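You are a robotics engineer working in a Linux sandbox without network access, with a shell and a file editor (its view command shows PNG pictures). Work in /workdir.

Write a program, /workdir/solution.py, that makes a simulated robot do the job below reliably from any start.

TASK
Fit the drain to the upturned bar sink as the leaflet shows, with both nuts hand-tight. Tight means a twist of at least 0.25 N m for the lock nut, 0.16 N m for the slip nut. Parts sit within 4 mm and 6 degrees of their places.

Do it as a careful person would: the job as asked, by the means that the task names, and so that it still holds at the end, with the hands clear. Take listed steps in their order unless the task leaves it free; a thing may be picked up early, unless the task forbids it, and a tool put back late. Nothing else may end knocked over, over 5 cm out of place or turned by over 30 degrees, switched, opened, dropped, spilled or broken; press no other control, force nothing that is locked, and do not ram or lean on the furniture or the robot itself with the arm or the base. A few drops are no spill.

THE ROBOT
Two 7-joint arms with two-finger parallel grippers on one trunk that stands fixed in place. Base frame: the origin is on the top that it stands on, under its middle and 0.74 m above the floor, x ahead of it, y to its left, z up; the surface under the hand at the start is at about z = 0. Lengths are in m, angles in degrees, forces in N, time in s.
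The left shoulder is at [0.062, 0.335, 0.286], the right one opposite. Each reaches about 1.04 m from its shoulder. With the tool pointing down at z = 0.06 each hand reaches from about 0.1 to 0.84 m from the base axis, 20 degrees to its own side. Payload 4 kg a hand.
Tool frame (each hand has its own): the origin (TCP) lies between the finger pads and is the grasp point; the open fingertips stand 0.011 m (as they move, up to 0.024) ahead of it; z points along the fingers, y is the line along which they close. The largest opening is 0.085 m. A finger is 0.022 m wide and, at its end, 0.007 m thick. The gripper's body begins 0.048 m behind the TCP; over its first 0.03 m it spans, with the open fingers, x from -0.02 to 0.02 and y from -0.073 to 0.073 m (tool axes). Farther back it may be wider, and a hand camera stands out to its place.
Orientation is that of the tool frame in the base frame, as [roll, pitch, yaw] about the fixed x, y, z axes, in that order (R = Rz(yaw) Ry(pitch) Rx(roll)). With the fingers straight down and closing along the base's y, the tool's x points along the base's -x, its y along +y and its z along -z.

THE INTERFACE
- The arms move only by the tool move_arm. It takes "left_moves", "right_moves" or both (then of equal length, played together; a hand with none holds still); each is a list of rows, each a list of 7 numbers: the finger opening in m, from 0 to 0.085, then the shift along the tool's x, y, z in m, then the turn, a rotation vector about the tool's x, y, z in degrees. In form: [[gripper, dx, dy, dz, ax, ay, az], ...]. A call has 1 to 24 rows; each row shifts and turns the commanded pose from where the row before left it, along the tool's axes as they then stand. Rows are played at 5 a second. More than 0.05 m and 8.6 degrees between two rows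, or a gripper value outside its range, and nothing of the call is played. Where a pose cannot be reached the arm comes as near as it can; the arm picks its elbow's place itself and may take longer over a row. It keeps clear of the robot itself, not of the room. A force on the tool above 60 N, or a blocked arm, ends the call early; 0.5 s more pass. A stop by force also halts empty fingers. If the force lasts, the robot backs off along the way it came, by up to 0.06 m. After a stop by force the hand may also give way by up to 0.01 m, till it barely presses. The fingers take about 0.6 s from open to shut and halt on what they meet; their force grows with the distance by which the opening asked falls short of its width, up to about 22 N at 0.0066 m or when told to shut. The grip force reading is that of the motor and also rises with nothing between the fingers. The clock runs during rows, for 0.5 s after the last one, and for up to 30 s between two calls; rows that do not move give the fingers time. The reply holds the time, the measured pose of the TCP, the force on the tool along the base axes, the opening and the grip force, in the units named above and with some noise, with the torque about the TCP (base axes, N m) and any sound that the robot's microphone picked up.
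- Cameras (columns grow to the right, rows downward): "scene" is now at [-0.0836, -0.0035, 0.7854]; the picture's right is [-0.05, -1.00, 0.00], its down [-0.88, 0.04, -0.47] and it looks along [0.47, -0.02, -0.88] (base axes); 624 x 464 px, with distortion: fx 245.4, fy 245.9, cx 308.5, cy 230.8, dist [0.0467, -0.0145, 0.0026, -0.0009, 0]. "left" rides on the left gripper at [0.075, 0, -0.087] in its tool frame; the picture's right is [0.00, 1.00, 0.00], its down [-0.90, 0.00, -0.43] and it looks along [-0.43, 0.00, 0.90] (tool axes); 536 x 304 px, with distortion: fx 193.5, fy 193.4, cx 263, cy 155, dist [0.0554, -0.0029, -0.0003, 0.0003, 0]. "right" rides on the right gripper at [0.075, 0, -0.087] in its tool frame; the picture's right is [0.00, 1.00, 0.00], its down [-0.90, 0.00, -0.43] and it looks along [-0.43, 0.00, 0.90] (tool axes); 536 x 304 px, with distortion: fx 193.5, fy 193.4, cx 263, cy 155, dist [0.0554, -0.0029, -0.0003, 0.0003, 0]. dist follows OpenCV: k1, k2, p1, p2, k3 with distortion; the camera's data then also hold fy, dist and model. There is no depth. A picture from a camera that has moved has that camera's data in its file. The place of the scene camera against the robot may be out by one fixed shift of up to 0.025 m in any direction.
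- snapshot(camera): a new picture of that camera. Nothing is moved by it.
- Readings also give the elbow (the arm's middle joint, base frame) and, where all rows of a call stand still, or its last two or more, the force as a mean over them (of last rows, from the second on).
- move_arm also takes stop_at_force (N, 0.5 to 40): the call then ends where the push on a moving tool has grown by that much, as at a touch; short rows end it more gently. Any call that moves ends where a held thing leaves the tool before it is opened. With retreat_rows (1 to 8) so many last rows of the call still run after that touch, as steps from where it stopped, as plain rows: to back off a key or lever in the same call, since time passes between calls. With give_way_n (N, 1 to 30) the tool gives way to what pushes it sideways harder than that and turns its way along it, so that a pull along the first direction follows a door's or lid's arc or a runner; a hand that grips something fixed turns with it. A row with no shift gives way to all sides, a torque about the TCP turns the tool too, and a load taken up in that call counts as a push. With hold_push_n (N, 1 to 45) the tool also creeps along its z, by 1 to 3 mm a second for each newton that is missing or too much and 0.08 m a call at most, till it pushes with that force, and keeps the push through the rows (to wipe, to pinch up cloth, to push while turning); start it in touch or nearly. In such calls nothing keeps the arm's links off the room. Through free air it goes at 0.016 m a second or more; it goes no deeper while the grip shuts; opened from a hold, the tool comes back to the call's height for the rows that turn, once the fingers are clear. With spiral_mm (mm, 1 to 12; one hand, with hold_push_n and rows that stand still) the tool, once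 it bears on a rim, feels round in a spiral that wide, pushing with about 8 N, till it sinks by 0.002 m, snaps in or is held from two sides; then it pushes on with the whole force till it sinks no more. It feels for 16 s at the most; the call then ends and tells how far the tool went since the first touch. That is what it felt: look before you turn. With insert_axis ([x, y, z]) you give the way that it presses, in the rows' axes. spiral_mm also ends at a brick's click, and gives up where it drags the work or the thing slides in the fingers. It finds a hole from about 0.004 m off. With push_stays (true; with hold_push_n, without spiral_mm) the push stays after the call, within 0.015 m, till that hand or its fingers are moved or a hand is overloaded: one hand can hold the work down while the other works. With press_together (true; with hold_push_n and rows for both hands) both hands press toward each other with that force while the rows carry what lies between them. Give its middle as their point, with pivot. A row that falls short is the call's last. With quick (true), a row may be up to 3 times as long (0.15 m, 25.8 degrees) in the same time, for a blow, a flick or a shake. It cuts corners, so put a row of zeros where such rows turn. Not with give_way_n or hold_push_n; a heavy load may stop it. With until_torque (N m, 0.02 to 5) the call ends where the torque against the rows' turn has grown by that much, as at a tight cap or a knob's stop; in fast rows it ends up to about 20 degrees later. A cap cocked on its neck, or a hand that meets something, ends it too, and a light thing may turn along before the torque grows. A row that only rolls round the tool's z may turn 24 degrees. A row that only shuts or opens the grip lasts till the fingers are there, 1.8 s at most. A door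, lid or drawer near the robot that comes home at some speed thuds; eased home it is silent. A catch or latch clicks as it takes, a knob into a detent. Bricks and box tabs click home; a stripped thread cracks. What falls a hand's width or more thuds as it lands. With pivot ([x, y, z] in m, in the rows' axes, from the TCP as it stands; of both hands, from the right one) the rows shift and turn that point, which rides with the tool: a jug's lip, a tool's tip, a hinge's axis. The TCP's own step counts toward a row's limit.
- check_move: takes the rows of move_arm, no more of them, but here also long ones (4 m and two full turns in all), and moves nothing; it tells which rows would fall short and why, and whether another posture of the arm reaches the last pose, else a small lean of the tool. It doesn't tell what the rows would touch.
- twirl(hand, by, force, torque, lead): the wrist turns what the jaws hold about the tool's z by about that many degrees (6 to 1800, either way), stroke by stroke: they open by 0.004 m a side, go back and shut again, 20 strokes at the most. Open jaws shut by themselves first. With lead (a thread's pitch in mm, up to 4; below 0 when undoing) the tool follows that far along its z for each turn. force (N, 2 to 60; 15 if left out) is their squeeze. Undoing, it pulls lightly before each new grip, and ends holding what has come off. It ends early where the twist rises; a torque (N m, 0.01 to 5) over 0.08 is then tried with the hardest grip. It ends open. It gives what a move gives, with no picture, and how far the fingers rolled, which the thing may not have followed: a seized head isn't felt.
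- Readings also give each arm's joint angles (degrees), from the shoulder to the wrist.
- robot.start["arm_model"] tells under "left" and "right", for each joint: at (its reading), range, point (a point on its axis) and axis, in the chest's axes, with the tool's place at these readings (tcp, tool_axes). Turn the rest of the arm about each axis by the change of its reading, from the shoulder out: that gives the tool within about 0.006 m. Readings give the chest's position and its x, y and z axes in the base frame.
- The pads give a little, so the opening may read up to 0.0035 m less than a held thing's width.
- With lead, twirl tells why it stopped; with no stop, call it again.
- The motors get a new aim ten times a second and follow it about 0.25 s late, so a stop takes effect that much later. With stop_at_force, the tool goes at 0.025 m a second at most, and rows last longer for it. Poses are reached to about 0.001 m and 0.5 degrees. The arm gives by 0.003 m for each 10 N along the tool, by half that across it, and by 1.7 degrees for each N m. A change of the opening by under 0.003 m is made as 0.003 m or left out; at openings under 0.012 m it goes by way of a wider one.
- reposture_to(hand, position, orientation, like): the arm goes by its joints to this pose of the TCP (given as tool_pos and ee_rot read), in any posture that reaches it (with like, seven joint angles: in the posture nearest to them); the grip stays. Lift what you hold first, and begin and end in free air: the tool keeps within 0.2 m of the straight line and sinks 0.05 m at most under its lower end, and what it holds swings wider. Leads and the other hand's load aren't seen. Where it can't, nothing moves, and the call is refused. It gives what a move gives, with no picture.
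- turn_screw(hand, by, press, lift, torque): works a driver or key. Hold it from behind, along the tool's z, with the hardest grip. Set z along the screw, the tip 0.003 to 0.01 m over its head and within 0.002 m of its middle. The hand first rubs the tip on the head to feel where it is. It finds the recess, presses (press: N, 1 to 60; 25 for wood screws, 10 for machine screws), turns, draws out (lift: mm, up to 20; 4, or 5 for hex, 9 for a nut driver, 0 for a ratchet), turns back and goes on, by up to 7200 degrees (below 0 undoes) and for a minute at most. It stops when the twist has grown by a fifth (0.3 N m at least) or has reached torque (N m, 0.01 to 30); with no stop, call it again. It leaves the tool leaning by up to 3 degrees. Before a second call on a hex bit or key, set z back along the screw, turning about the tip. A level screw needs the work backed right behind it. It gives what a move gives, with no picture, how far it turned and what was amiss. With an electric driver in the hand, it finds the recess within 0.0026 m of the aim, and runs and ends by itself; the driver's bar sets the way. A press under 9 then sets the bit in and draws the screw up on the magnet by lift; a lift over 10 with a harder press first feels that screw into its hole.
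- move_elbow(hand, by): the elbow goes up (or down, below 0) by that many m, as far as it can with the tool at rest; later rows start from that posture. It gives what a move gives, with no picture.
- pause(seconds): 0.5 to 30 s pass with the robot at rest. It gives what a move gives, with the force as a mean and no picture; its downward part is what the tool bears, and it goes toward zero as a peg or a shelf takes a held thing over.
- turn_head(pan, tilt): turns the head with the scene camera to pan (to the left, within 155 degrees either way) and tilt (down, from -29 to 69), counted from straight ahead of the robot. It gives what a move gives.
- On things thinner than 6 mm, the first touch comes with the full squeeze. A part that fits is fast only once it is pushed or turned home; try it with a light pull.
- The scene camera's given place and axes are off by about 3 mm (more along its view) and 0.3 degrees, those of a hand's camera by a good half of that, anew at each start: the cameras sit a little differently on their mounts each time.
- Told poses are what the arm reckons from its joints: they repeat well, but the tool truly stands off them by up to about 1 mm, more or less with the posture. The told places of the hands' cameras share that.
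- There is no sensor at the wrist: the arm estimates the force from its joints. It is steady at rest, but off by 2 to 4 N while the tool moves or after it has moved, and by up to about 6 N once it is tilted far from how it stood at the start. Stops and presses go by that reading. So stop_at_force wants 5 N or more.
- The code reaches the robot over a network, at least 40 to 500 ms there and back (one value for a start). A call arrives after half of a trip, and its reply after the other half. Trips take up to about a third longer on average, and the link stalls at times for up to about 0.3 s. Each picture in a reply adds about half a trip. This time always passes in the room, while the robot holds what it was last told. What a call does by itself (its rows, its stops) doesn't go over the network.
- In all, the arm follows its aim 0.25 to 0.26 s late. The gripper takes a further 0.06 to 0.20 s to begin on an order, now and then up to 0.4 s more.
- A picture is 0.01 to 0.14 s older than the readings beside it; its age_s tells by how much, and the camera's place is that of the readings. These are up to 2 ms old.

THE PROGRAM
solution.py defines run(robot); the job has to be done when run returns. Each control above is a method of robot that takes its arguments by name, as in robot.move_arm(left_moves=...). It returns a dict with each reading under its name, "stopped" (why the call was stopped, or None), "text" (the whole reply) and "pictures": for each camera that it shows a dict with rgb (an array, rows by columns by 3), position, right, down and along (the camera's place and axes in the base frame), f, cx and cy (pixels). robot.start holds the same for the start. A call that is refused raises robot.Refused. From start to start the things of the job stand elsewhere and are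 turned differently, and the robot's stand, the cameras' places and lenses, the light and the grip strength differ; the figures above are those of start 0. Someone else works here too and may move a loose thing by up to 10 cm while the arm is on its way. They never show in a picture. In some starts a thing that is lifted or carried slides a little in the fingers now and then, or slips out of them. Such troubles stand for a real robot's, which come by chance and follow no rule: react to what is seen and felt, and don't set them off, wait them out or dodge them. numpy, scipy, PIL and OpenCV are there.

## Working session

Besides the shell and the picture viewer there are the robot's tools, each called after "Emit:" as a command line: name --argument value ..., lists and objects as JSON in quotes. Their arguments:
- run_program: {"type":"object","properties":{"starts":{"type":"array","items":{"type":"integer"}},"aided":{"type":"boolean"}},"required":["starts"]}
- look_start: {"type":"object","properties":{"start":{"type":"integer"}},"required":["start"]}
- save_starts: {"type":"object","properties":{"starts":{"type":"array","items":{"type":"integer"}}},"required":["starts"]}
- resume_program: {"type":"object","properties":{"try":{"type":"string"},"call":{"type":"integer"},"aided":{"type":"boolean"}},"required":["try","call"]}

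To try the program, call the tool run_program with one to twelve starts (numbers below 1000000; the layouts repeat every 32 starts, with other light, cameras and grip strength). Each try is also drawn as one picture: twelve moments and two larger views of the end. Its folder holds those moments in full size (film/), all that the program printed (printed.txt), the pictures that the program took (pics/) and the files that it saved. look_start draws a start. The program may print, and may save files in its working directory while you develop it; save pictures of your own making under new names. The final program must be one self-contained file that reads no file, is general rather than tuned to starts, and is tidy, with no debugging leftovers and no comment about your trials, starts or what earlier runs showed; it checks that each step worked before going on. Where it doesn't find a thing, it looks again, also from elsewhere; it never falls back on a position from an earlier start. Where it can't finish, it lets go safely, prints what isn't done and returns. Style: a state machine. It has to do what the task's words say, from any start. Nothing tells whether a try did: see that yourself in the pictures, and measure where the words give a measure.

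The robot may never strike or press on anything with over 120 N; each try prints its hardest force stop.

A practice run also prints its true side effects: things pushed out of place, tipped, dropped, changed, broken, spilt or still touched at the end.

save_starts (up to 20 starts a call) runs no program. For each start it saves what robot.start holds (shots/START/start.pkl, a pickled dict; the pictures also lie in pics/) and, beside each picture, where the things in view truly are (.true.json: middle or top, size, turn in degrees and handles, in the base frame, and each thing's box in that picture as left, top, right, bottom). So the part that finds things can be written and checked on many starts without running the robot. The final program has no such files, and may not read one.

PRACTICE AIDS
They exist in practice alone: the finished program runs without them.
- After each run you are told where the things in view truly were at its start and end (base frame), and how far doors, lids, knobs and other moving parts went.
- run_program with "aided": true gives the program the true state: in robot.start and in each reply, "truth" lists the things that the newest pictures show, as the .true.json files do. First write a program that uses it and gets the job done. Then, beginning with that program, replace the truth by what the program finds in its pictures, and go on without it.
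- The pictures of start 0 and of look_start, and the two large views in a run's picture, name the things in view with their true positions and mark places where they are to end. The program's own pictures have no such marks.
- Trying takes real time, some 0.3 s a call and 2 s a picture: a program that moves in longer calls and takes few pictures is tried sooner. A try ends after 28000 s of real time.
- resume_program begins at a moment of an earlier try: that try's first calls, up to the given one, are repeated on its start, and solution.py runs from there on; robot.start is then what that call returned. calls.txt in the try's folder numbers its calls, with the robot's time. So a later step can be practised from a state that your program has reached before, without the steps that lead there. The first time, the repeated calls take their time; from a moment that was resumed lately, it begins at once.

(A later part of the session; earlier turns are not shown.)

```bash
cd /workdir; cat src/a_geom.py src/b_things.py
```

```text
"""Fit the strainer drain to the upturned bar sink, in the leaflet's order.

Every part of the drain is a turned shape, so it is found by matching the outline of its
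profile to the pictures. The sink is found by the two dark pads beside its outlet.
Lengths are in m and angles in degrees, in the base frame unless stated otherwise.
"""
import itertools
from collections import Counter
from contextlib import suppress
from dataclasses import dataclass

import cv2
import numpy as np
from scipy import ndimage
from scipy.spatial import ConvexHull
from scipy.spatial.transform import Rotation

UP = np.array([0.0, 0.0, 1.0])
HANDS = ("left", "right")


# ---------------------------------------------------------------------------- geometry

def rating(pair):
    """Pairs of a rating and a thing are compared by this."""
    return pair[0]


def length(v):
    return np.linalg.norm(v, axis=-1)


def unit(v):
    return v / (length(v)[..., None] + 1e-12)


def heading(angle):
    return np.array([np.cos(np.radians(angle)), np.sin(np.radians(angle)), 0.0])


def bearing(v):
    return np.degrees(np.arctan2(v[1], v[0]))


def wrap(angle):
    return (angle + 180) % 360 - 180


def angle_between(a, b):
    return np.degrees(np.arccos(np.clip(unit(a) @ unit(b), -1, 1)))


def turn(vector):
    """The rotation matrix of a rotation vector in degrees."""
    return cv2.Rodrigues(np.radians(np.asarray(vector, float)))[0]


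def frame_along(axis):
    """Axes whose z is the given direction."""
    side = unit(np.cross(axis, [0.0, 1.0, 0.0] if abs(axis[1]) < 0.9 else [1.0, 0.0, 0.0]))
    return np.column_stack([side, np.cross(axis, side), axis])


def tipped_to(axis):
    """The least rotation that takes the vertical to this direction."""
    return turn(unit(np.cross(UP, axis)) * angle_between(UP, axis))


def grid(reach, step, axes):
    """Shifts along two axes, within reach."""
    steps = np.arange(-round(reach / step), round(reach / step) + 1) * step
    return np.array(list(itertools.product(steps, steps))) @ np.asarray(axes, float)


def attitude(yaw, lean=0.0):
    """Tool axes: fingers down, camera toward yaw, then leaned about the closing line.

    A positive lean swings the fingers toward yaw and so raises the camera."""
    ahead = heading(yaw)
    return np.column_stack([ahead, np.cross(-UP, ahead), -UP]) @ turn([0, lean, 0])


def circle(radius, z, count=8):
    return np.array([radius * heading(a) + z * UP for a in np.arange(count) * 360 / count])


@dataclass
class Pose:
    p: np.ndarray
    R: np.ndarray

    def outward(self, points):
        """From this pose's axes to those that it is given in."""
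        return np.asarray(points) @ self.R.T + self.p

    def inward(self, points):
        return (np.asarray(points) - self.p) @ self.R

    def moved(self, shift):
        return Pose(self.p + shift, self.R)

    def carrying(self, other):
        return Pose(self.outward(other.p), self.R @ other.R)

    def seen_from(self, other):
        return Pose(other.inward(self.p), other.R.T @ self.R)

    def toward(self, other, share):
        swing = Rotation.from_matrix(self.R.T @ other.R).as_rotvec(degrees=True)
        return Pose(self.p + share * (other.p - self.p), self.R @ turn(share * swing))

    def apart(self, other):
        """Distance and angle to another pose."""
        cosine = (np.trace(self.R.T @ other.R) - 1) / 2
        return length(other.p - self.p), np.degrees(np.arccos(np.clip(cosine, -1, 1)))

    @property
    def axis(self):
        return self.R[:, 2]

    @property
    def yaw(self):
        return bearing(self.R[:, 1]) + 90

    @property
    def lean(self):
        return np.degrees(np.arctan2(self.axis @ heading(self.yaw), -self.axis[2]))


# ---------------------------------------------------------------------------- the things

SINK_TOP = 0.127
SINK_HALF = (0.124, 0.116)                  # half width of the bowl at the table and on top
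RIM_TOP, RIM_WIDTH = 0.003, 0.026           # the flat rim on which the bowl stands
PAD_SPAN, PAD_HALF = (0.0647, 0.0985), 0.0596  # a pad's distances from the outlet; half length
REST_TOP = 0.018
OUTLET_TOP = 0.193
PITCH = 0.0022

# Weights of red, green and blue that make a material stand out, and the level it passes.
TINTS = {"black": ((-0.33, -0.33, -0.33), -0.75), "dark": ((-0.33, -0.33, -0.33), -9.0),
         "red": ((1.0, -1.5, 0.0), 0.05), "brass": ((0.0, 1.0, -1.2), -0.15),
         "blue": ((-1.2, 0.0, 1.0), 0.05), "bright": ((0.0, 0.0, 1.0), 0.0),
         "light": ((0.25, 0.4, 0.35), 0.0)}


@dataclass(eq=False)
class Part:
    """A turned part. Its origin is the middle of its foot, the right way up.

    A face with a tone below 0 is in the dark unless the part is upside down."""
    name: str
    tint: str
    profile: tuple      # corners (radius, height, tone of the face to the next corner)
    seat: float         # height of its foot where it is put on
    width: float = 0.0  # what the jaws close on
    grip: float = 0.0   # height of the fingertips over its foot

    def __post_init__(self):
        self.profile = np.array(self.profile, float)
        corners = self.profile[:, :2]
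        self.radius, self.height = corners.max(axis=0)
        self.cloud = np.vstack([circle(r, z, 12)       # points all over its surface
                                for a, b in zip(corners, np.roll(corners, -1, axis=0))
                                for r, z in np.linspace(a, b, int(length(b - a) / 0.012) + 2)[1:]])

    def radius_at(self, z):
        """The outer radius at these heights; zero above and below the part."""
        outside = self.profile[1:self.profile[:, 1].argmax() + 1]
        return np.interp(z, outside[:, 1], outside[:, 0], left=0, right=0)


def band(inner, outer, height, wall=1.0):
    return (inner, 0, 1), (outer, 0, wall), (outer, height, 1), (inner, height, wall)


OUTLET = Part("outlet", "bright", ((0, 0, 1), (0.0425, 0, 1), (0.0425, 0.010, 1),
                                   (0.023, 0.037, 1), (0.023, 0.066, 1), (0, 0.066, 1)), SINK_TOP)
GASKET = Part("rubber gasket", "black", band(0.043, 0.0538, 0.003), 0.127, 0.011)
RING = Part("friction ring", "red", band(0.043, 0.054, 0.002), 0.130, 0.011)
SHELL = Part("lock shell", "bright",
             ((0.044, 0, 1), (0.053, 0, 1), (0.053, 0.004, 1), (0.0287, 0.0335, 0.6), (0.0287, 0.042, 1),
              (0.024, 0.042, 0), (0.024, 0.0335, -0.6), (0.044, 0.009, -0.6)), 0.132, 0.057, 0.033)
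LOCK_NUT = Part("lock nut", "brass", band(0.0242, 0.027, 0.009, 0.5), 0.183, 0.057, 0.0015)
WASHER = Part("tailpiece washer", "blue",
              ((0.0152, 0, 1), (0.0166, 0, 0.8), (0.0166, 0.002, 1), (0.0222, 0.002, 0.8),
               (0.0222, 0.0035, 1), (0.0166, 0.0035, 0.8), (0.0166, 0.0115, 1),
               (0.0152, 0.0115, 0.8)), 0.191, 0.034, 0.0053)
TAILPIECE = Part("tailpiece", "bright",
                 ((0.0164, 0, 1), (0.022, 0, 0.6), (0.022, 0.002, 0.6), (0.0185, 0.002, 0.6),
                  (0.0185, 0.076, 1), (0.0164, 0.076, 0.2)), 0.195, 0.037, 0.045)
SLIP_NUT = Part("slip nut", "bright",
                ((0.0232, 0, 1), (0.0263, 0, 0), (0.0263, 0.015, 1), (0.02, 0.015, 0),
                 (0.02, 0.012, 0.5), (0.0232, 0.012, 0)), 0.192, 0.057, 0.003)
PARTS = (GASKET, RING, SHELL, LOCK_NUT, WASHER, TAILPIECE, SLIP_NUT)
RINGS = (GASKET, RING)
PERCHED = (TAILPIECE, SLIP_NUT)     # these go onto a part that only lies loose in its place
WALL, WALL_WIDTH = 0.0485, 0.011    # mean radius and width of a ring's wall, and of the shell's lip
ROLLING = {TAILPIECE: 90, SHELL: 126}       # tilt of the parts that can lie on their sides
NUTS = (LOCK_NUT, SLIP_NUT)
TIGHT_SEAT = {LOCK_NUT: 0.174, SLIP_NUT: 0.185}


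def upright(pose):
    return pose.axis[2] > 0.7


def pinched(part, pose):
    """Whether a part is too wide for the jaws as it lies, and so is taken by its wall."""
    return part in RINGS or (part is SHELL and pose.axis[2] < 0)


def span(part, pose):
    """What the jaws close on when they take a part as it lies."""
    if pinched(part, pose):
        return WALL_WIDTH
    return part.width if upright(pose) or part is not WASHER else 2 * part.radius


def cast(part, origin, rays):
    """How far along each ray the part is met (in its own frame), and that face's tone."""
    r0, z0, tone = part.profile.T[:, :, None]
    r1, z1, _ = np.roll(part.profile, -1, axis=0).T[:, :, None]
    flat = z0 == z1
    with np.errstate(all="ignore"):
        t = (z0 - origin[2]) / rays[:, 2]
        r = np.hypot(origin[0] + t * rays[:, 0], origin[1] + t * rays[:, 1])
        depth = np.where(flat & ((r - r0) * (r - r1) <= 0) & (t > 0), t, np.inf)
        slope = (r1 - r0) / (z1 - z0)
        level = r0 + slope * (origin[2] - z0)
        a = rays[:, 0] ** 2 + rays[:, 1] ** 2 - (slope * rays[:, 2]) ** 2
        b = rays[:, :2] @ origin[:2] - slope * rays[:, 2] * level
        root = np.sqrt(b * b - a * (origin[:2] @ origin[:2] - level ** 2))
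        for t in ((-b - root) / a, (-b + root) / a):
            z = origin[2] + t * rays[:, 2]
            met = ~flat & ((z - z0) * (z - z1) <= 0) & (t > 0) & (t < depth)
            depth = np.where(met, t, depth)
    nearest = depth.min(axis=0)
    return nearest, np.where(np.isfinite(nearest), tone[depth.argmin(axis=0), 0], 0.0)


@dataclass
class Outline:
    """Points on visible edges, in the thing's own frame."""
    points: np.ndarray
    tangents: np.ndarray
    falls: np.ndarray   # the way across the edge in which the tint gets weaker
    free: np.ndarray    # true where the edge borders on whatever lies behind the thing

    def only(self, keep):
        return Outline(self.points[keep], self.tangents[keep], self.falls[keep], self.free[keep])


def part_outline(part, pose, eye, others=(), spacing=0.003):
    """The edges of a part that show from eye; others are (part, pose) that may hide it."""
    origin = pose.inward(eye)
    points, tangents = [], []
    for (r0, z0, _), (r1, z1, _) in zip(part.profile, np.roll(part.profile, -1, axis=0)):
        angles = np.arange(0, 2 * np.pi, spacing / r0)
        spokes = np.column_stack([np.cos(angles), np.sin(angles), 0 * angles])
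        points.append(r0 * spokes + z0 * UP)
        tangents.append(np.cross(UP, spokes))
        if abs(z1 - z0) < spacing:
            continue
        cosine = (r0 + (r1 - r0) / (z1 - z0) * (origin[2] - z0)) / (length(origin[:2]) + 1e-9)
        for side in (-1, 1) if abs(cosine) < 1 else ():
            spoke = heading(bearing(origin) + side * np.degrees(np.arccos(cosine)))
            start, run = r0 * spoke + z0 * UP, (r1 - r0) * spoke + (z1 - z0) * UP
            shares = np.arange(spacing / 2, length(run), spacing)[:, None] / length(run)
            points.append(start + shares * run)
            tangents.append(np.tile(unit(run), (len(shares), 1)))
    points, tangents = np.vstack(points), np.vstack(tangents)
    rays = points - origin
    across = unit(np.cross(rays, tangents))
    sides = np.vstack([rays - 1e-4 * across, rays + 1e-4 * across])
    depth, tone = cast(part, origin, sides)
    tone = np.abs(tone) if pose.axis[2] < 0 else np.maximum(tone, 0)
    if abs(pose.axis[2]) < 0.7:     # on its side, its faces are lit differently
        tone = np.ceil(tone)
    for other, at in others:
        hidden = cast(other, at.inward(eye), sides @ pose.R.T @ at.R)[0] < 0.995 * depth
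        depth[hidden], tone[hidden] = np.inf, 0.0
    (depth_a, depth_b), (tone_a, tone_b) = depth.reshape(2, -1), tone.reshape(2, -1)
    keep = np.abs(np.minimum(depth_a, depth_b) - 1) * length(rays) < 0.004
    keep &= np.abs(tone_a - tone_b) > 0.3
    falls = across * np.sign(tone_a - tone_b)[:, None]
    return Outline(points, tangents, falls, np.isinf(np.maximum(depth_a, depth_b))).only(keep)


def pad_outline(sink, eye, others=(), spacing=0.004):
    """The edges of the sink's two pads; the sink's x runs from the outlet to a pad."""
    rows = []
    for side in (-1, 1):
        for x, fall in zip(PAD_SPAN, (-1, 1)):
            rows += [(side * x, y, 0.0008, 0, 1, 0, side * fall, 0, 0)
                     for y in np.arange(0.004 - PAD_HALF, PAD_HALF - 0.003, 1.5 * spacing)]
        for end in (-1, 1):
            rows += [(side * x, end * PAD_HALF, 0.0008, 1, 0, 0, 0, end, 0)
                     for x in np.arange(PAD_SPAN[0] + 0.003, PAD_SPAN[1] - 0.002, spacing / 2)]
    points, tangents, falls = np.hsplit(np.array(rows, float), 3)
    keep = np.ones(len(points), bool)
    for other, at in others:
        keep &= cast(other, at.inward(eye), (sink.outward(points) - eye) @ at.R)[0] > 1
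    return Outline(points, tangents, falls, np.ones(len(points), bool)).only(keep)


# ---------------------------------------------------------------------------- the gripper

WIDEST = 0.085
PAD_WIDTH = 0.022
PALM = -0.048
CAMERA = np.array([0.075, 0.0, -0.087])
CAMERA_VIEW = unit(np.array([-0.43, 0.0, 0.90]))


def fingertip(opening):
    """How far the fingertips stand ahead of the TCP."""
    return np.interp(opening, [0, 0.02, 0.034, 0.044, 0.058, 0.07, 0.085],
                     [0.024, 0.0243, 0.0232, 0.0222, 0.0195, 0.0165, 0.011])


def gripper_blocks(opening):
    """Corners of the convex blocks of the fingers, knuckles and palm, in the tool frame."""
    tip, inner = fingertip(opening), opening / 2
    knuckle = 0.056 + 0.2 * opening
    slices = (((0.011, inner, inner + 0.007, tip), (0.012, inner, inner + 0.015, tip - 0.02),
               (0.013, inner, inner + 0.018, tip - 0.04)),
              ((0.02, inner, inner + 0.024, tip - 0.04), (0.02, 0.01, knuckle, tip - 0.066),
               (0.02, 0.01, knuckle, -0.078)),
              ((0.02, 0, 0.04, PALM), (0.036, 0, 0.04, -0.08)))
    return [np.array([(sx * x, side * y, z) for x, y0, y1, z in block
                      for sx in (-1, 1) for y in (y0, y1)])
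            for block in slices for side in (-1, 1)]
```

```bash
cd /workdir; cat src/c_vision.py src/d_room.py
```

```text
# ---------------------------------------------------------------------------- pictures

TABLE_COLOUR = np.array([1.25, 1.0, 0.74], np.float32)     # where grey has equal channels


class Picture:
    """A colour-balanced picture and its camera. mount corrects the camera's told place."""

    def __init__(self, data, mount, hand=None, opening=None):
        self.told = Pose(np.array(data["position"], float),
                         np.column_stack([data[k] for k in ("right", "down", "along")]))
        self.focal = np.array([data["f"], data.get("fy", data["f"])])
        self.middle = np.array([data["cx"], data["cy"]])
        self.lens = np.array(data.get("dist", np.zeros(5)), float)
        self.hand, self.opening = hand, opening
        self.remount(mount)
        self.size = np.array(data["rgb"].shape[1::-1])
        self.cover = np.zeros(data["rgb"].shape[:2], np.uint8)      # 1 gripper, 2 border
        if hand is not None:
            for block in gripper_blocks(opening):
                corners = self.pixels(hand.outward(block), clip=False).round().astype(np.int32)
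                cv2.fillConvexPoly(self.cover, cv2.convexHull(corners), 1)
            self.cover = cv2.dilate(self.cover, np.ones((5, 5), np.uint8))
        self.cover = np.pad(self.cover[3:-3, 3:-3], 3, constant_values=2)
        self.balance(data["rgb"].astype(np.float32) + 1)
        self.slopes = {}

    def remount(self, mount):
        self.camera = self.told.carrying(Pose(mount[:3], turn(mount[3:])))

    def balance(self, rgb):
        """Scale the colours by the table's, and note where the bare table shows."""
        soft = cv2.blur(rgb, (3, 3))
        red, blue = np.log(soft[..., 0] / soft[..., 1]), np.log(soft[..., 2] / soft[..., 1])
        brown = (red > 0.1) & (red < 0.45) & (blue < -0.15) & (blue > -0.55) & (soft[..., 1] > 45)
        table = np.median(soft[brown], axis=0) if brown.mean() > 0.02 else 115 * TABLE_COLOUR
        self.colour = rgb * (TABLE_COLOUR / table)
        self.table = ((np.abs(red - np.log(table[0] / table[1])) < 0.075)
                      & (np.abs(blue - np.log(table[2] / table[1])) < 0.12)
                      & (np.abs(np.log(soft[..., 1] / table[1])) < 0.45))

    def pixels(self, points, clip=True):
        local = self.camera.inward(points)
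        depth = np.maximum(local[..., 2], 1e-3)
        x, y = local[..., 0] / depth, local[..., 1] / depth
        r2 = np.minimum(x * x + y * y, 3.0)
        k1, k2, p1, p2, k3 = self.lens
        scale = 1 + r2 * (k1 + r2 * (k2 + r2 * k3)) + 2 * (p1 * y + p2 * x) * (r2 < 3)
        uv = np.stack([x * scale + p2 * r2, y * scale + p1 * r2], -1) * self.focal + self.middle
        return np.clip(uv, 0, self.size - 1) if clip else uv

    def at(self, image, uv):
        index = (uv + 0.5).astype(np.intp)
        return image[index[..., 1], index[..., 0]]

    def sees(self, points, uv=None):
        """Which points are in the picture and not behind the gripper."""
        cover = self.at(self.cover, self.pixels(points) if uv is None else uv)
        if self.hand is None:
            return cover == 0
        between_jaws = np.abs((points - self.hand.p) @ self.hand.R[:, 1]) < self.opening / 2
        return cover <= between_jaws

    def shows_table(self, points):
        """Whether bare table shows where these points would be."""
        return np.mean(self.sees(points) & self.at(self.table, self.pixels(points))) > 0.8

    def bare(self, strict):
        """Where the table shows in whole patches; with strict, not printed card of its colour."""
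        bare, size = self.table & (self.cover == 0), 5
        if strict:
            shade = cv2.GaussianBlur(np.log(self.colour[..., 1]), (0, 0), 1.0)
            bare &= np.hypot(*np.gradient(shade)) < 0.06
            size = 11 if self.hand is None else 25
        return cv2.morphologyEx(bare.astype(np.uint8), cv2.MORPH_OPEN, np.ones((size, size), np.uint8)) > 0

    def ground(self, z, step):
        """Points on the level z, one for each step x step pixels."""
        uv = np.mgrid[2:self.size[0] - 2:step, 2:self.size[1] - 2:step].reshape(2, -1).T
        uv = uv[self.at(self.cover, uv) == 0]
        matrix = np.array([[self.focal[0], 0, self.middle[0]], [0, self.focal[1], self.middle[1]],
                           [0, 0, 1]])
        flat = cv2.undistortPoints(uv[:, None].astype(float), matrix, self.lens)[:, 0]
        rays = np.column_stack([flat, np.ones(len(flat))]) @ self.camera.R.T
        rays = rays[unit(rays)[:, 2] < -0.3]
        return self.camera.p + rays * ((z - self.camera.p[2]) / rays[:, 2:])

    def tinted(self, tint):
        return self.colour @ np.array(TINTS[tint][0], np.float32)

    def slope(self, tint):
        """Per pixel, the way in which the tint falls off: a vector of length 0 to 1."""
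        if tint not in self.slopes:
            field = cv2.GaussianBlur(np.maximum(self.tinted(tint), TINTS[tint][1]), (0, 0), 0.8)
            fall = -np.dstack(np.gradient(field)[::-1])
            weak = 0.05 if tint in ("bright", "dark", "light") else 0.02
            self.slopes[tint] = fall / np.hypot(length(fall), weak)[..., None]
        return self.slopes[tint]

    def trace(self, outline, pose):
        """An outline's pixels, and its normals toward the weaker tint."""
        uv, along, across = (self.pixels(pose.outward(outline.points + 1e-4 * step), clip=False)
                             for step in (0, outline.tangents, outline.falls))
        normals = unit(along - uv) @ np.array([[0.0, 1.0], [-1.0, 0.0]])
        return uv, normals * np.sign(np.sum(normals * (across - uv), axis=1))[:, None]

    def match(self, outline, pose, tint, shifts=np.zeros((1, 3)), either=False):
        """How well the outline lies on edges, from 0 to 1, for each shift of the pose.

        With either, a border against the background may be darker or brighter."""
        if len(outline.points) < 8:
            return np.zeros(len(shifts))
        points = pose.outward(outline.points) + shifts[:, None]
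        uv, normals = self.pixels(points), self.trace(outline, pose)[1]
        agree = np.zeros(uv.shape[:2])
        for name, own in ((tint, outline.free), ("light", ~outline.free)):
            agree[:, own] = np.sum(self.at(self.slope(name), uv[:, own]) * normals[own], axis=-1)
        agree = np.where(outline.free & either, np.abs(agree), agree)
        seen = self.sees(points, uv)
        return np.sum(agree * seen, axis=1) / np.maximum(seen.sum(axis=1), 0.5 * len(normals))

    def edges(self, outline, pose, tint, reach, either=False):
        """The edges within reach pixels of an outline: model points, pixels and normals."""
        outline = outline.only(self.sees(pose.outward(outline.points)))
        uv, normals = self.trace(outline, pose)
        steps = np.arange(-reach - 1, reach + 1.1, 0.5)
        line = uv[:, None] + steps[:, None] * normals[:, None]
        values = np.where(outline.free[:, None], *(
            ndimage.map_coordinates(cv2.GaussianBlur(self.tinted(name), (0, 0), 0.6),
                                    [line[..., 1], line[..., 0]], order=1)
            for name in (tint, "light")))
        fall, steps = values[:, :-2] - values[:, 2:], steps[1:-1]
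        fall = np.where((outline.free & either)[:, None], np.abs(fall), fall)
        peaks = (fall[:, 1:-1] >= fall[:, :-2]) & (fall[:, 1:-1] > fall[:, 2:]) & (fall[:, 1:-1] > 0.025)
        merit = peaks * np.sqrt(np.abs(fall[:, 1:-1])) / (1 + (steps[1:-1] / reach) ** 2)
        best, found = merit.argmax(axis=1) + 1, peaks.any(axis=1)
        before, top, after = (fall[np.arange(len(uv)), best + k] for k in (-1, 0, 1))
        offset = steps[best] + 0.25 * (before - after) / np.minimum(before - 2 * top + after, -1e-9)
        return outline.points[found], (uv + offset[:, None] * normals)[found], normals[found]


def solve(misses, x, spread):
    """Robust least squares on misses in pixels, with a prior of that spread about zero."""
    for _ in range(4):
        miss = misses(x)
        slopes = np.column_stack([(misses(x + step) - miss) * 100 for step in np.diag(spread / 100)])
        weighted = slopes.T / (1 + (miss / 0.6) ** 2)
        x = x - spread * np.linalg.solve(weighted @ slopes + 2 * np.eye(len(x)),
                                         weighted @ miss + 2 * x / spread)
    return x


def edge_misses(picture, pose, edges):
    points, uv, normals = edges
    return np.sum((picture.pixels(pose.outward(points), clip=False) - uv) * normals, axis=1)


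def nudged(pose, x, axes=np.eye(3), pivot=np.zeros(3)):
    """The pose shifted by x[:3] and turned by x[3:] along axes, about a point of its own."""
    R = turn(axes @ x[3:]) @ pose.R
    return Pose(pose.outward(pivot) + axes @ x[:3] - R @ pivot, R)


def fit(picture, outline_at, tint, guess, spread, axes=np.eye(3), pivot=np.zeros(3), either=False):
    """Draw a pose onto the edges in a picture. Gives its match and the pose."""
    x, spread, pose = np.zeros(6), np.maximum(spread, 1e-6), guess
    for reach in (3, 2, 1.5):
        edges = picture.edges(outline_at(pose), pose, tint, reach, either)
        x = solve(lambda x: edge_misses(picture, nudged(guess, x, axes, pivot), edges), x, spread)
        pose = nudged(guess, x, axes, pivot)
    return picture.match(outline_at(pose), pose, tint, either=either)[0], pose


def fit_part(picture, part, guess, spread, others=(), axes=np.eye(3), either=False):
    return fit(picture, lambda pose: part_outline(part, pose, picture.camera.p, others, 0.002),
               part.tint, guess, spread, axes, part.height / 2 * UP, either)


def misfit(picture, part, pose):
    """The mean distance of a part's outline from the edges, in pixels: a finer test than a match."""
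    outline = part_outline(part, pose, picture.camera.p, (), 0.002)
    misses = np.abs(edge_misses(picture, pose, picture.edges(outline, pose, part.tint, 3)))
    return 2 - np.sum(np.maximum(2 - misses, 0)) / max(picture.sees(pose.outward(outline.points)).sum(), 1)


def fit_sink(picture, guess, others=()):
    return fit(picture, lambda pose: pad_outline(pose, picture.camera.p, others), "dark", guess,
               (0.03, 0.03, 0, 0, 0, 10))


def search_sink(picture):
    """Where in a picture the sink's top is most likely to be."""
    cell, half = 0.004, 28
    x, y = np.mgrid[-0.2:1.0:cell, -0.8:0.8:cell]
    level = np.dstack([x, y, np.full_like(x, SINK_TOP)])
    uv = picture.pixels(level).astype(np.float32)
    flat = cv2.remap(np.minimum(picture.tinted("bright"), 1.6), uv[..., 0], uv[..., 1],
                     cv2.INTER_LINEAR)
    flat[~picture.sees(level)] = 1.0
    offsets = np.dstack(np.mgrid[-half:half + 1, -half:half + 1]) * cell
    best = (-np.inf, None)
    for yaw in range(0, 180, 5):
        out, along = np.abs(offsets @ heading(yaw)[:2]), np.abs(offsets @ heading(yaw + 90)[:2])
        pads = (out > PAD_SPAN[0]) & (out < PAD_SPAN[1]) & (along < PAD_HALF)
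        steel = ~pads & (np.maximum(out, along) < 0.108) & (length(offsets) > 0.06)
        dark, bright, square = (cv2.filter2D(image, -1, (mask / mask.sum()).astype(np.float32))
                                for image, mask in ((flat, pads), (flat, steel), (flat ** 2, steel)))
        merit = bright - dark - np.sqrt(np.maximum(square - bright ** 2, 0))
        peak = np.unravel_index(merit.argmax(), merit.shape)
        if merit[peak] > best[0]:
            best = (merit[peak], Pose(level[peak], turn(yaw * UP)))
    return best[1]


def lying(part, middle, axis):
    """The pose of a part with this axis that rests on the level of middle, below that point."""
    R = frame_along(axis)
    rise = np.max(-(part.profile[:, 1] - part.height / 2) * axis[2]
                  + part.profile[:, 0] * length(axis[:2]))
    return Pose(middle + rise * UP - part.height / 2 * axis, R)


def search_part(picture, part, axis, spots):
    """The best few of the spots for a part that rests there with this axis: match and pose."""
    if not len(spots):
        return []
    either = spots[0, 2] >= SINK_TOP - 0.001
    tiles = (picture.pixels(spots) // 64) @ [1, 100]
    merit = np.zeros(len(spots))
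    for tile in np.unique(tiles):
        here = np.flatnonzero(tiles == tile)
        middle = spots[here].mean(axis=0)
        pose = lying(part, middle, axis)
        outline = part_outline(part, pose, picture.camera.p, (), part.radius / 4.5)
        merit[here] = picture.match(outline, pose, part.tint, spots[here] - middle, either)
    poses = []
    while len(poses) < 6 and merit.max() > 0.28:
        best = spots[merit.argmax()]
        poses.append((merit.max(), lying(part, best, axis)))
        merit[length(spots - best) < 0.015] = 0
    return poses


# ---------------------------------------------------------------------------- the room

def rod(start, end, radius):
    """A cylinder, as foot, axis, length and radius, that covers both ends."""
    axis = unit(end - start)
    return start - radius * axis, axis, length(end - start) + 2 * radius, radius


def cylinders(part, pose):
    """Cylinders that together cover a part."""
    found = []
    for (r0, z0, _), (r1, z1, _) in zip(part.profile, part.profile[1:]):
        pieces = 0 if z1 <= z0 else 1 if r0 == r1 else 3
        for k in range(pieces):
            radius = max(r0 + (r1 - r0) * k / pieces, part.width / 2)
            found.append((pose.outward((z0 + (z1 - z0) * k / pieces) * UP), pose.axis,
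                          (z1 - z0) / pieces, radius))
    return found


def cylinder_gap(points, foot, axis, extent, radius):
    offset = points - foot
    along = offset @ axis
    aside = np.sqrt(np.maximum(np.sum(offset * offset, axis=-1) - along ** 2, 0))
    return np.hypot(np.maximum(aside - radius, 0), np.maximum(np.maximum(-along, along - extent), 0))


def excess(value, scale):
    return (np.maximum(value, 0) / scale) ** 2


class Room:
    """What is known to stand where, and where the pictures have shown free space."""
    CELL = 0.0125
    CORNER = np.array([-0.5, -1.0])
    LEVELS = np.array([0.0, 0.04, 0.09, 0.14, 0.20, 0.30])
    SINKAGE = 0.004     # fingertips may come this much nearer to what a part lies on

    def __init__(self, shoulders, pan):
        self.shoulders, self.pan = shoulders, pan
        self.sink = None
        self.fitted = {}        # part on the outlet: height of its foot
        self.loose = {}         # other part: its pose
        self.last_seen = {}     # part: where to begin looking for it
        self.lifted = set()     # parts that may have fallen onto the sink
        self.cells = np.pad(np.dstack(np.mgrid[:128, :160]) * self.CELL + self.CORNER,
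                            ((0, 0), (0, 0), (0, 1)))
        self.free = np.zeros((len(self.LEVELS) - 1, 128, 160), bool)
        self.bounds = self.leeway = None

    def on_outlet(self, z):
        return Pose(np.array([*self.sink.p[:2], z]), np.eye(3))

    def stack(self, without=None):
        return [(part, self.on_outlet(z)) for part, z in {OUTLET: SINK_TOP, **self.fitted}.items()
                if part is not without]

    def stack_top(self):
        return max(pose.p[2] + part.height for part, pose in self.stack())

    def on_drain(self, part, pose):
        """Whether a loose part is round the outlet or on it."""
        return length((pose.outward(part.height / 2 * UP) - self.sink.p)[:2]) < 0.02 + part.radius

    def beside_sink(self, points):
        """How far points lie outside the bowl's wall; negative within it."""
        half = np.interp(points[..., 2], (0, SINK_TOP), SINK_HALF)[..., None]
        over = np.abs(self.sink.inward(points)[..., :2]) - half + 0.04
        return length(np.maximum(over, 0)) - 0.04

    def ground(self, point):
        """The level of the sink, its rim or the table below a point."""
        beside = self.beside_sink(point)
        return SINK_TOP if beside < 0 < point[2] - 0.1 else RIM_TOP if beside < RIM_WIDTH else 0.0

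    def depth_within(self, points, without=None):
        """How deep points would be within the sink or the drain; the drain's mouth is open."""
        z, stack = points[:, 2], self.stack(without)
        girth = np.max([part.radius_at(z - pose.p[2]) for part, pose in stack], axis=0)
        in_drain = np.minimum(girth - length((points - self.sink.p)[:, :2]),
                              max(pose.p[2] + part.height for part, pose in stack) - 0.008 - z)
        return np.maximum(in_drain, np.minimum(-self.beside_sink(points), SINK_TOP - z))

    def behind_sink(self, points, eye):
        rays = eye - points
        return np.any([(self.beside_sink(points + rays * ((z - points[:, 2:]) / rays[:, 2:])) < 0)
                       & (points[:, 2] < z - 0.01) for z in (0.04, 0.08, SINK_TOP)], axis=0)

    def screens(self, part):
        """The things that may hide a part, or be mistaken for it."""
        return self.stack(without=part) + [(other, pose) for other, pose in self.loose.items()
                                           if other is not part and other in (SHELL, TAILPIECE)]

    def trunk(self):
        ahead = heading(self.pan)
        return [(np.zeros(3), UP, 0.09, 0.052),
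                rod(0.045 * ahead + 0.1 * UP, -0.085 * ahead + 0.1 * UP, 0.028),
                rod(0.1 * UP, -0.17 * ahead + 0.78 * UP, 0.024)]

    def gaps(self, points, without=None, extra=()):
        """The distances of points from the sink and from each other solid thing."""
        solids = [self.trunk(), [c for item in self.stack(without) for c in cylinders(*item)]]
        solids += [[(shoulder * [1, 1, 0], UP, 0.34, 0.048)] for shoulder in self.shoulders]
        solids += [cylinders(part, pose) for part, pose in self.loose.items() if part is not without]
        solids += [list(extra)] if extra else []
        above = points[..., 2] - SINK_TOP + self.SINKAGE
        return np.array([np.hypot(np.maximum(self.beside_sink(points), 0), np.maximum(above, 0))]
                        + [np.min([cylinder_gap(points, *c) for c in solid], axis=0)
                           for solid in solids])

    def note(self, picture):
        """Whatever lies between a camera and bare table is free, and so is the air above it."""
        for level, z in enumerate(self.LEVELS[:-1]):
            uv = picture.pixels(self.cells + z * UP)
            self.free[level:] |= picture.at(picture.bare(strict=z < 0.08), uv)
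        patches = ndimage.label(ndimage.binary_opening(self.free[0], np.ones((3, 3))))[0]
        areas = np.bincount(patches.ravel()) * (np.arange(patches.max() + 1) > 0)
        table = self.cells[areas[patches] > 0.2 * areas.max()]
        around = [shoulder + circle(0.15, 0) for shoulder in self.shoulders]
        self.bounds = ConvexHull(np.vstack([table] + around)[:, :2]).equations
        known = self.beside_sink(self.cells) < 0.035
        for place, radius in ([(s, 0.07) for s in self.shoulders] + [(np.zeros(3), 0.12)]
                              + [(pose.p, part.radius + 0.025) for part, pose in self.loose.items()]):
            known |= length((self.cells - place)[..., :2]) < radius
        known |= self.inside(self.cells) < 0
        self.leeway = np.array([ndimage.distance_transform_edt(free | known) * self.CELL
                                for free in self.free])

    def inside(self, points):
        """How far points lie within the table's edge, beyond which there may be a wall."""
        return -np.max(points[..., :2] @ self.bounds[:, :2].T + self.bounds[:, 2], axis=-1)

    def clearings(self, near):
        """Spots of bare table with room all round, nearest first."""
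        roomy = ndimage.distance_transform_edt(self.free[0]) * self.CELL > 0.075
        spots = self.cells[::3, ::3][roomy[::3, ::3]]
        spots = spots[(self.gaps(spots).min(axis=0) > 0.09) & (self.inside(spots) > 0.12)]
        return spots[np.argsort(length(spots - near))]

    def unknown(self, points, radii):
        """On each level, how near each set of balls comes to what is not known to be free."""
        cell = np.clip(np.round((points[..., :2] - self.CORNER) / self.CELL).astype(int), 0,
                       np.array(self.free.shape[1:]) - 1)
        level = np.searchsorted(self.LEVELS[1:], points[..., 2] - radii)
        return np.array([np.where(level == k, leeway[cell[..., 0], cell[..., 1]] - radii, 1.0).min(axis=-1)
                         for k, leeway in enumerate(self.leeway)]).clip(min=0)
```

```bash
cd /workdir; cat src/f_eyes.py
```

```text
# ---------------------------------------------------------------------------- finding things

LEVEL = np.eye(3)[:2]
SPOKES = np.arange(0, 360, 10)          # bearings from the middle of a ring
CLOSE_MATCH, FAR_MATCH = 0.6, 0.4       # least match in a hand's picture and in the scene's


def locate_sink(room, picture, held=()):
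    """Update the sink's pose from a picture. Tells whether its pads show there."""
    others = room.stack() + list(held) if room.sink else []
    for guess in (room.sink, None):
        if guess is None:
            guess, others = search_sink(picture), list(held)
        shifts = grid(0.036, 0.0015, LEVEL)
        merit = picture.match(pad_outline(guess, picture.camera.p, others), guess, "dark", shifts)
        match, pose = fit_sink(picture, guess.moved(shifts[merit.argmax()]), others)
        if match > 0.65:
            room.sink = pose
            return True
    return False


def calibrate(room, views):
    """The mount's error that makes the pads in (picture, edges) from several sides agree."""
    def misses(x):
        sink = nudged(room.sink, np.array([x[6], x[7], 0, 0, 0, x[8]]))
        for picture, _ in views:
            picture.remount(x[:6])
        return np.concatenate([edge_misses(picture, sink, edges) for picture, edges in views])

    x = solve(misses, np.zeros(9), np.array([0.002, 0.002, 0.003, 0.2, 0.2, 0.2, 0.02, 0.02, 5]))
    room.sink = nudged(room.sink, np.array([x[6], x[7], 0, 0, 0, x[8]]))
    return x[:6]


def supports(room, picture, part, near, reach, fallen, propped):
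    """Sets of spots in a picture on which a part might rest."""
    levels = [0.0] + [REST_TOP] * (part in RINGS or propped)
    if fallen and part in room.lifted and picture.hand is not None:
        levels += list(np.arange(SINK_TOP, room.stack_top() + 0.01, 0.02 if propped else 1))
    for z in levels:
        spots = picture.ground(z, 3 if propped else 2)
        if near is not None:
            spots = spots[length((spots - near)[:, :2]) < reach]
        from_outlet = length((spots - room.sink.p)[:, :2])
        if z > SINK_TOP:
            yield spots[from_outlet < 0.03 + part.radius / 2]
        elif z == SINK_TOP:
            yield spots[room.beside_sink(spots) < 0]
        else:
            keep = (room.beside_sink(spots) > 0) & (length(spots[:, :2]) > 0.05)
            for other, pose in room.loose.items():
                if other in PARTS[:PARTS.index(part)]:
                    keep &= length((spots - pose.p)[:, :2]) > other.radius
            yield spots[keep & (room.inside(spots) > -0.1)]


def postures(part):
    """Sets of axes with which a part might rest, the likely ones first."""
    yield [UP], False
    if part in (WASHER, TAILPIECE, SLIP_NUT, SHELL):
        on_side = [turn(ROLLING[part] * heading(a)) @ UP for a in range(0, 360, 15) if part in ROLLING]
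        yield [-UP, *on_side], False
    tilts = (12, 25, 40, 56, 72) if part in RINGS + (SHELL,) else (18, 40, 65, 90)
    yield [UP] + [turn(tilt * heading(a)) @ UP for tilt in tilts for a in range(0, 360, 30)], True


def plausible(room, picture, part, pose, slack):
    """Whether a part could have this pose: it is not within anything, and most of it shows."""
    points, eye = pose.outward(part.cloud), picture.camera.p
    if room.depth_within(points, without=part).max() > slack:
        return False
    shows = picture.sees(points) & ~room.behind_sink(points, eye)
    for other, at in room.screens(part):
        shows &= cast(other, at.inward(eye), (points - eye) @ at.R)[0] > 1
    if shows.mean() < 0.55:
        return False
    face = shows & (cast(part, pose.inward(eye), (points - eye) @ pose.R)[1] > 0.5)
    colour = picture.at(picture.colour, picture.pixels(points[face])).sum(axis=0) / max(face.sum(), 1)
    if part.tint == "bright" and colour[2] < 0.72 * colour[1]:      # brass, not steel
        return False
    if part is TAILPIECE:       # the dark pads have much the same outline
        return colour[2] > 0.87
    return len(part_outline(part, pose, eye, (), part.radius / 8).points) > 55


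def on_sink(pose):
    return pose.p[2] > SINK_TOP - 0.02


def must_lie_flat(picture, part, pose):
    """Whether a part is nearly level, with bare table all round and so nothing to prop it up."""
    around = pose.outward(part.height / 2 * UP) * [1, 1, 0] + circle(part.radius + 0.02, 0, 24)
    return part not in RINGS and abs(pose.axis[2]) > 0.85 and picture.shows_table(around)


def flipped(part, pose):
    return pose.carrying(Pose(part.height * UP, turn([180, 0, 0])))


def grounded(room, picture, part, pose):
    """A low pose, slid along the line of sight till it rests on the table or on the sink's rim."""
    points = pose.outward(part.cloud)
    foot = points[points[:, 2] < points[:, 2].min() + 0.001].mean(axis=0)
    ray = picture.camera.p - foot
    return pose.moved(ray * (room.ground(foot) - foot[2]) / ray[2]) if foot[2] < RIM_TOP + 0.002 else pose


def sharpened(room, picture, part, guess):
    """The pose close to a propped-up guess, and on the same level, that matches best."""
    shifts, level = grid(0.0045, 0.0015, LEVEL), guess.outward(part.cloud)[:, 2].min()
    for step in (0.16, 0.08):
        foot, tries = np.array([*guess.outward(part.height / 2 * UP)[:2], level]), []
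        for axis in unit(np.vstack([UP, circle(step, 1, 6)])) @ guess.R.T:
            pose = lying(part, foot, axis)
            outline = part_outline(part, pose, picture.camera.p, room.screens(part), part.radius / 6)
            merit = picture.match(outline, pose, part.tint, shifts, on_sink(pose))
            tries.append((merit.max(), pose.moved(shifts[merit.argmax()])))
        guess = max(tries, key=rating)[1]
    return guess


def fit_resting(room, picture, part, guess):
    """Fit a part near a guess; unless it is clearly propped up, it rests as in the guess."""
    def fit_near(start, spread=(0.01, 0.01, 0, 0, 0, 8)):
        return fit_part(picture, part, grounded(room, picture, part, start), spread,
                        room.screens(part), either=on_sink(guess))

    match, pose = fit_near(guess)
    if picture.hand is None:
        return match, pose
    if part is WASHER or (part is TAILPIECE and abs(pose.axis[2]) < 0.7):     # much alike either way round
        other = fit_near(flipped(part, pose))
        if misfit(picture, part, other[1]) < misfit(picture, part, pose) - 0.1:
            match, pose = other
    for _ in range(0 if must_lie_flat(picture, part, pose) else 3):
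        better, loose = fit_near(pose, (0.005, 0.005, 0.005, 8, 8, 8))
        if better < match + (0.02 if 0.05 < abs(pose.axis[2]) < 0.995 else 0.08):
            break
        match, pose = better, loose
    return match, flipped(part, pose) if part in RINGS + (LOCK_NUT,) and pose.axis[2] < 0 else pose


def sight(room, picture, part, near=None, reach=0.15, effort=1, shun=()):
    """The pose of a part in a picture, or None."""
    match, pose = best_match(room, picture, part, near, reach, effort, shun)
    return pose if match > (FAR_MATCH if picture.hand is None else CLOSE_MATCH) else None


def best_match(room, picture, part, near=None, reach=0.15, effort=1, shun=(), witness=None):
    """What looks most like a part, as match and pose. More effort tries less likely postures.

    The sink has many edges that mislead, so a part on it must also show in the witness picture."""
    best = (0.0, None)
    for stage, (axes, propped) in enumerate(itertools.islice(postures(part), effort)):
        if stage == 2 and best[0] > 0.78:
            break
        guesses = []
        for spots in supports(room, picture, part, near, reach, effort > 1, propped):
            for place in shun:
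                spots = spots[length((spots - place)[:, :2]) > 0.035]
            for axis in axes:
                guesses += search_part(picture, part, axis, spots)
        guesses = (guess for _, guess in sorted(guesses, key=rating, reverse=True)
                   if plausible(room, picture, part, guess, 0.012)
                   and not (propped and must_lie_flat(picture, part, guess)))
        for guess in itertools.islice(guesses, 4 + 3 * stage):
            if propped:
                guess = sharpened(room, picture, part, guess)
            match, pose = fit_resting(room, picture, part, guess)
            if match - 0.03 * stage < best[0] or not plausible(room, picture, part, pose, 0.005):
                continue
            if not (witness and on_sink(pose)) or fit_resting(room, witness, part, pose)[0] > CLOSE_MATCH:
                best = (match - 0.03 * stage, pose)
    return best


def fit_held(picture, part, held):
    """Where a held part now is in the tool frame: as it was, unless it has clearly slid.

    A part between the jaws can only sink and pitch; a ring, pinched by its wall, can do more."""
    hand, ring, starts = picture.hand, part in RINGS, []
    axes, before = attitude(hand.yaw), hand.carrying(held)
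    unmoved, _ = fit_part(picture, part, before, (5e-4, 5e-4, 5e-4, 0, 1, 0), (), axes, True)
    slides = np.array([(x, 0, z) for x in range(-10 * ring, 10 * ring + 1, 2)
                       for z in range(-2, 13)]) @ axes.T / 1000
    for pitch, droop in itertools.product((0, -7, 7, -14, 14, -22, 22), (0, -8, 8) if ring else [0]):
        guess = nudged(before, np.array([0, 0, 0, droop, pitch, 0]), axes, (part.grip + 0.004) * UP)
        outline = part_outline(part, guess, picture.camera.p)
        merit = picture.match(outline, guess, part.tint, slides, True) - 0.004 * abs(pitch)
        starts.append((merit.max(), guess.moved(slides[merit.argmax()])))
    spread = (0.003, 0.002, 0.003, 5, 5, 0) if ring else (7e-4, 5e-4, 0.002, 0, 3, 0)
    match, pose = fit_part(picture, part, max(starts, key=rating)[1], spread, (), axes, True)
    return pose.seen_from(hand) if match > max(unmoved + (0.06 if ring else 0.15), 0.55) else held


def fit_seated(room, picture, part):
    """The pose of a part at its place on the outlet, square or cocked; None if it is not there."""
    seat, others = room.on_outlet(part.seat), room.stack(without=part)
    square, _ = fit_part(picture, part, seat, (4e-4, 4e-4, 0.001, 0, 0, 0), others, either=True)
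    if part in NUTS:        # turning squares a nut up
        return seat if square > (0.35 if part is LOCK_NUT else 0.55) else None
    guesses = [lying(part, seat.p, axis) for axis in [UP, *unit(circle(0.18, 1, 6))]]
    match, pose = max((fit_part(picture, part, guess, (0.003, 0.003, 0.003, 6, 6, 0), others,
                                either=True) for guess in guesses), key=rating)
    if match > max(square + (0.04 if part in RINGS else 0.12), CLOSE_MATCH) and not seated(room, part, pose):
        return pose
    return seat if square > 0.55 else None


def seated(room, part, pose):
    return (angle_between(pose.axis, UP) < 5 and pose.p[2] < part.seat + 0.003
            and length((pose.p - room.sink.p)[:2]) < 0.0035 and pose.p[2] > part.seat - 0.005)


def footing(picture, ring):
    """For each of SPOKES, a cost for what the fingers would meet if they pinched the ring there.

    Edges beside the wall tell of uneven ground; on the rest, the place is between the ribs."""
    x, y = np.mgrid[-0.08:0.08:0.001, -0.08:0.08:0.001]
    level = ring.p + np.dstack([x, y, 0 * x]) @ tipped_to(ring.axis).T
    uv = picture.pixels(level).astype(np.float32)
    flat = cv2.remap(np.log(picture.tinted("light")), uv[..., 0], uv[..., 1], cv2.INTER_LINEAR)
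    along_x, along_y = np.gradient(cv2.GaussianBlur(flat, (0, 0), 1.0))
    slopes = np.where(picture.sees(level), along_x + 1j * along_y, 0)
    costs = []
    for spoke in SPOKES:
        place = (x + 1j * y) * np.exp(-1j * np.radians(spoke))
        lanes = (np.abs(np.abs(place.real - WALL) - 0.018) < 0.007) & (np.abs(place.imag) < 0.016)
        costs.append(np.mean(np.abs(slopes[lanes]) ** 2) / 0.03 ** 2)
    if abs(ring.p[2] - REST_TOP) < 0.004 and angle_between(ring.axis, UP) < 5:
        ribs = np.degrees(np.angle(np.sum(slopes[np.hypot(x, y) < 0.038] ** 2))) / 2 + 90
        return np.array(costs) / 10 + np.minimum(excess(np.abs(wrap(2 * (SPOKES - ribs))) / 2, 9), 16)
    return np.array(costs)
```

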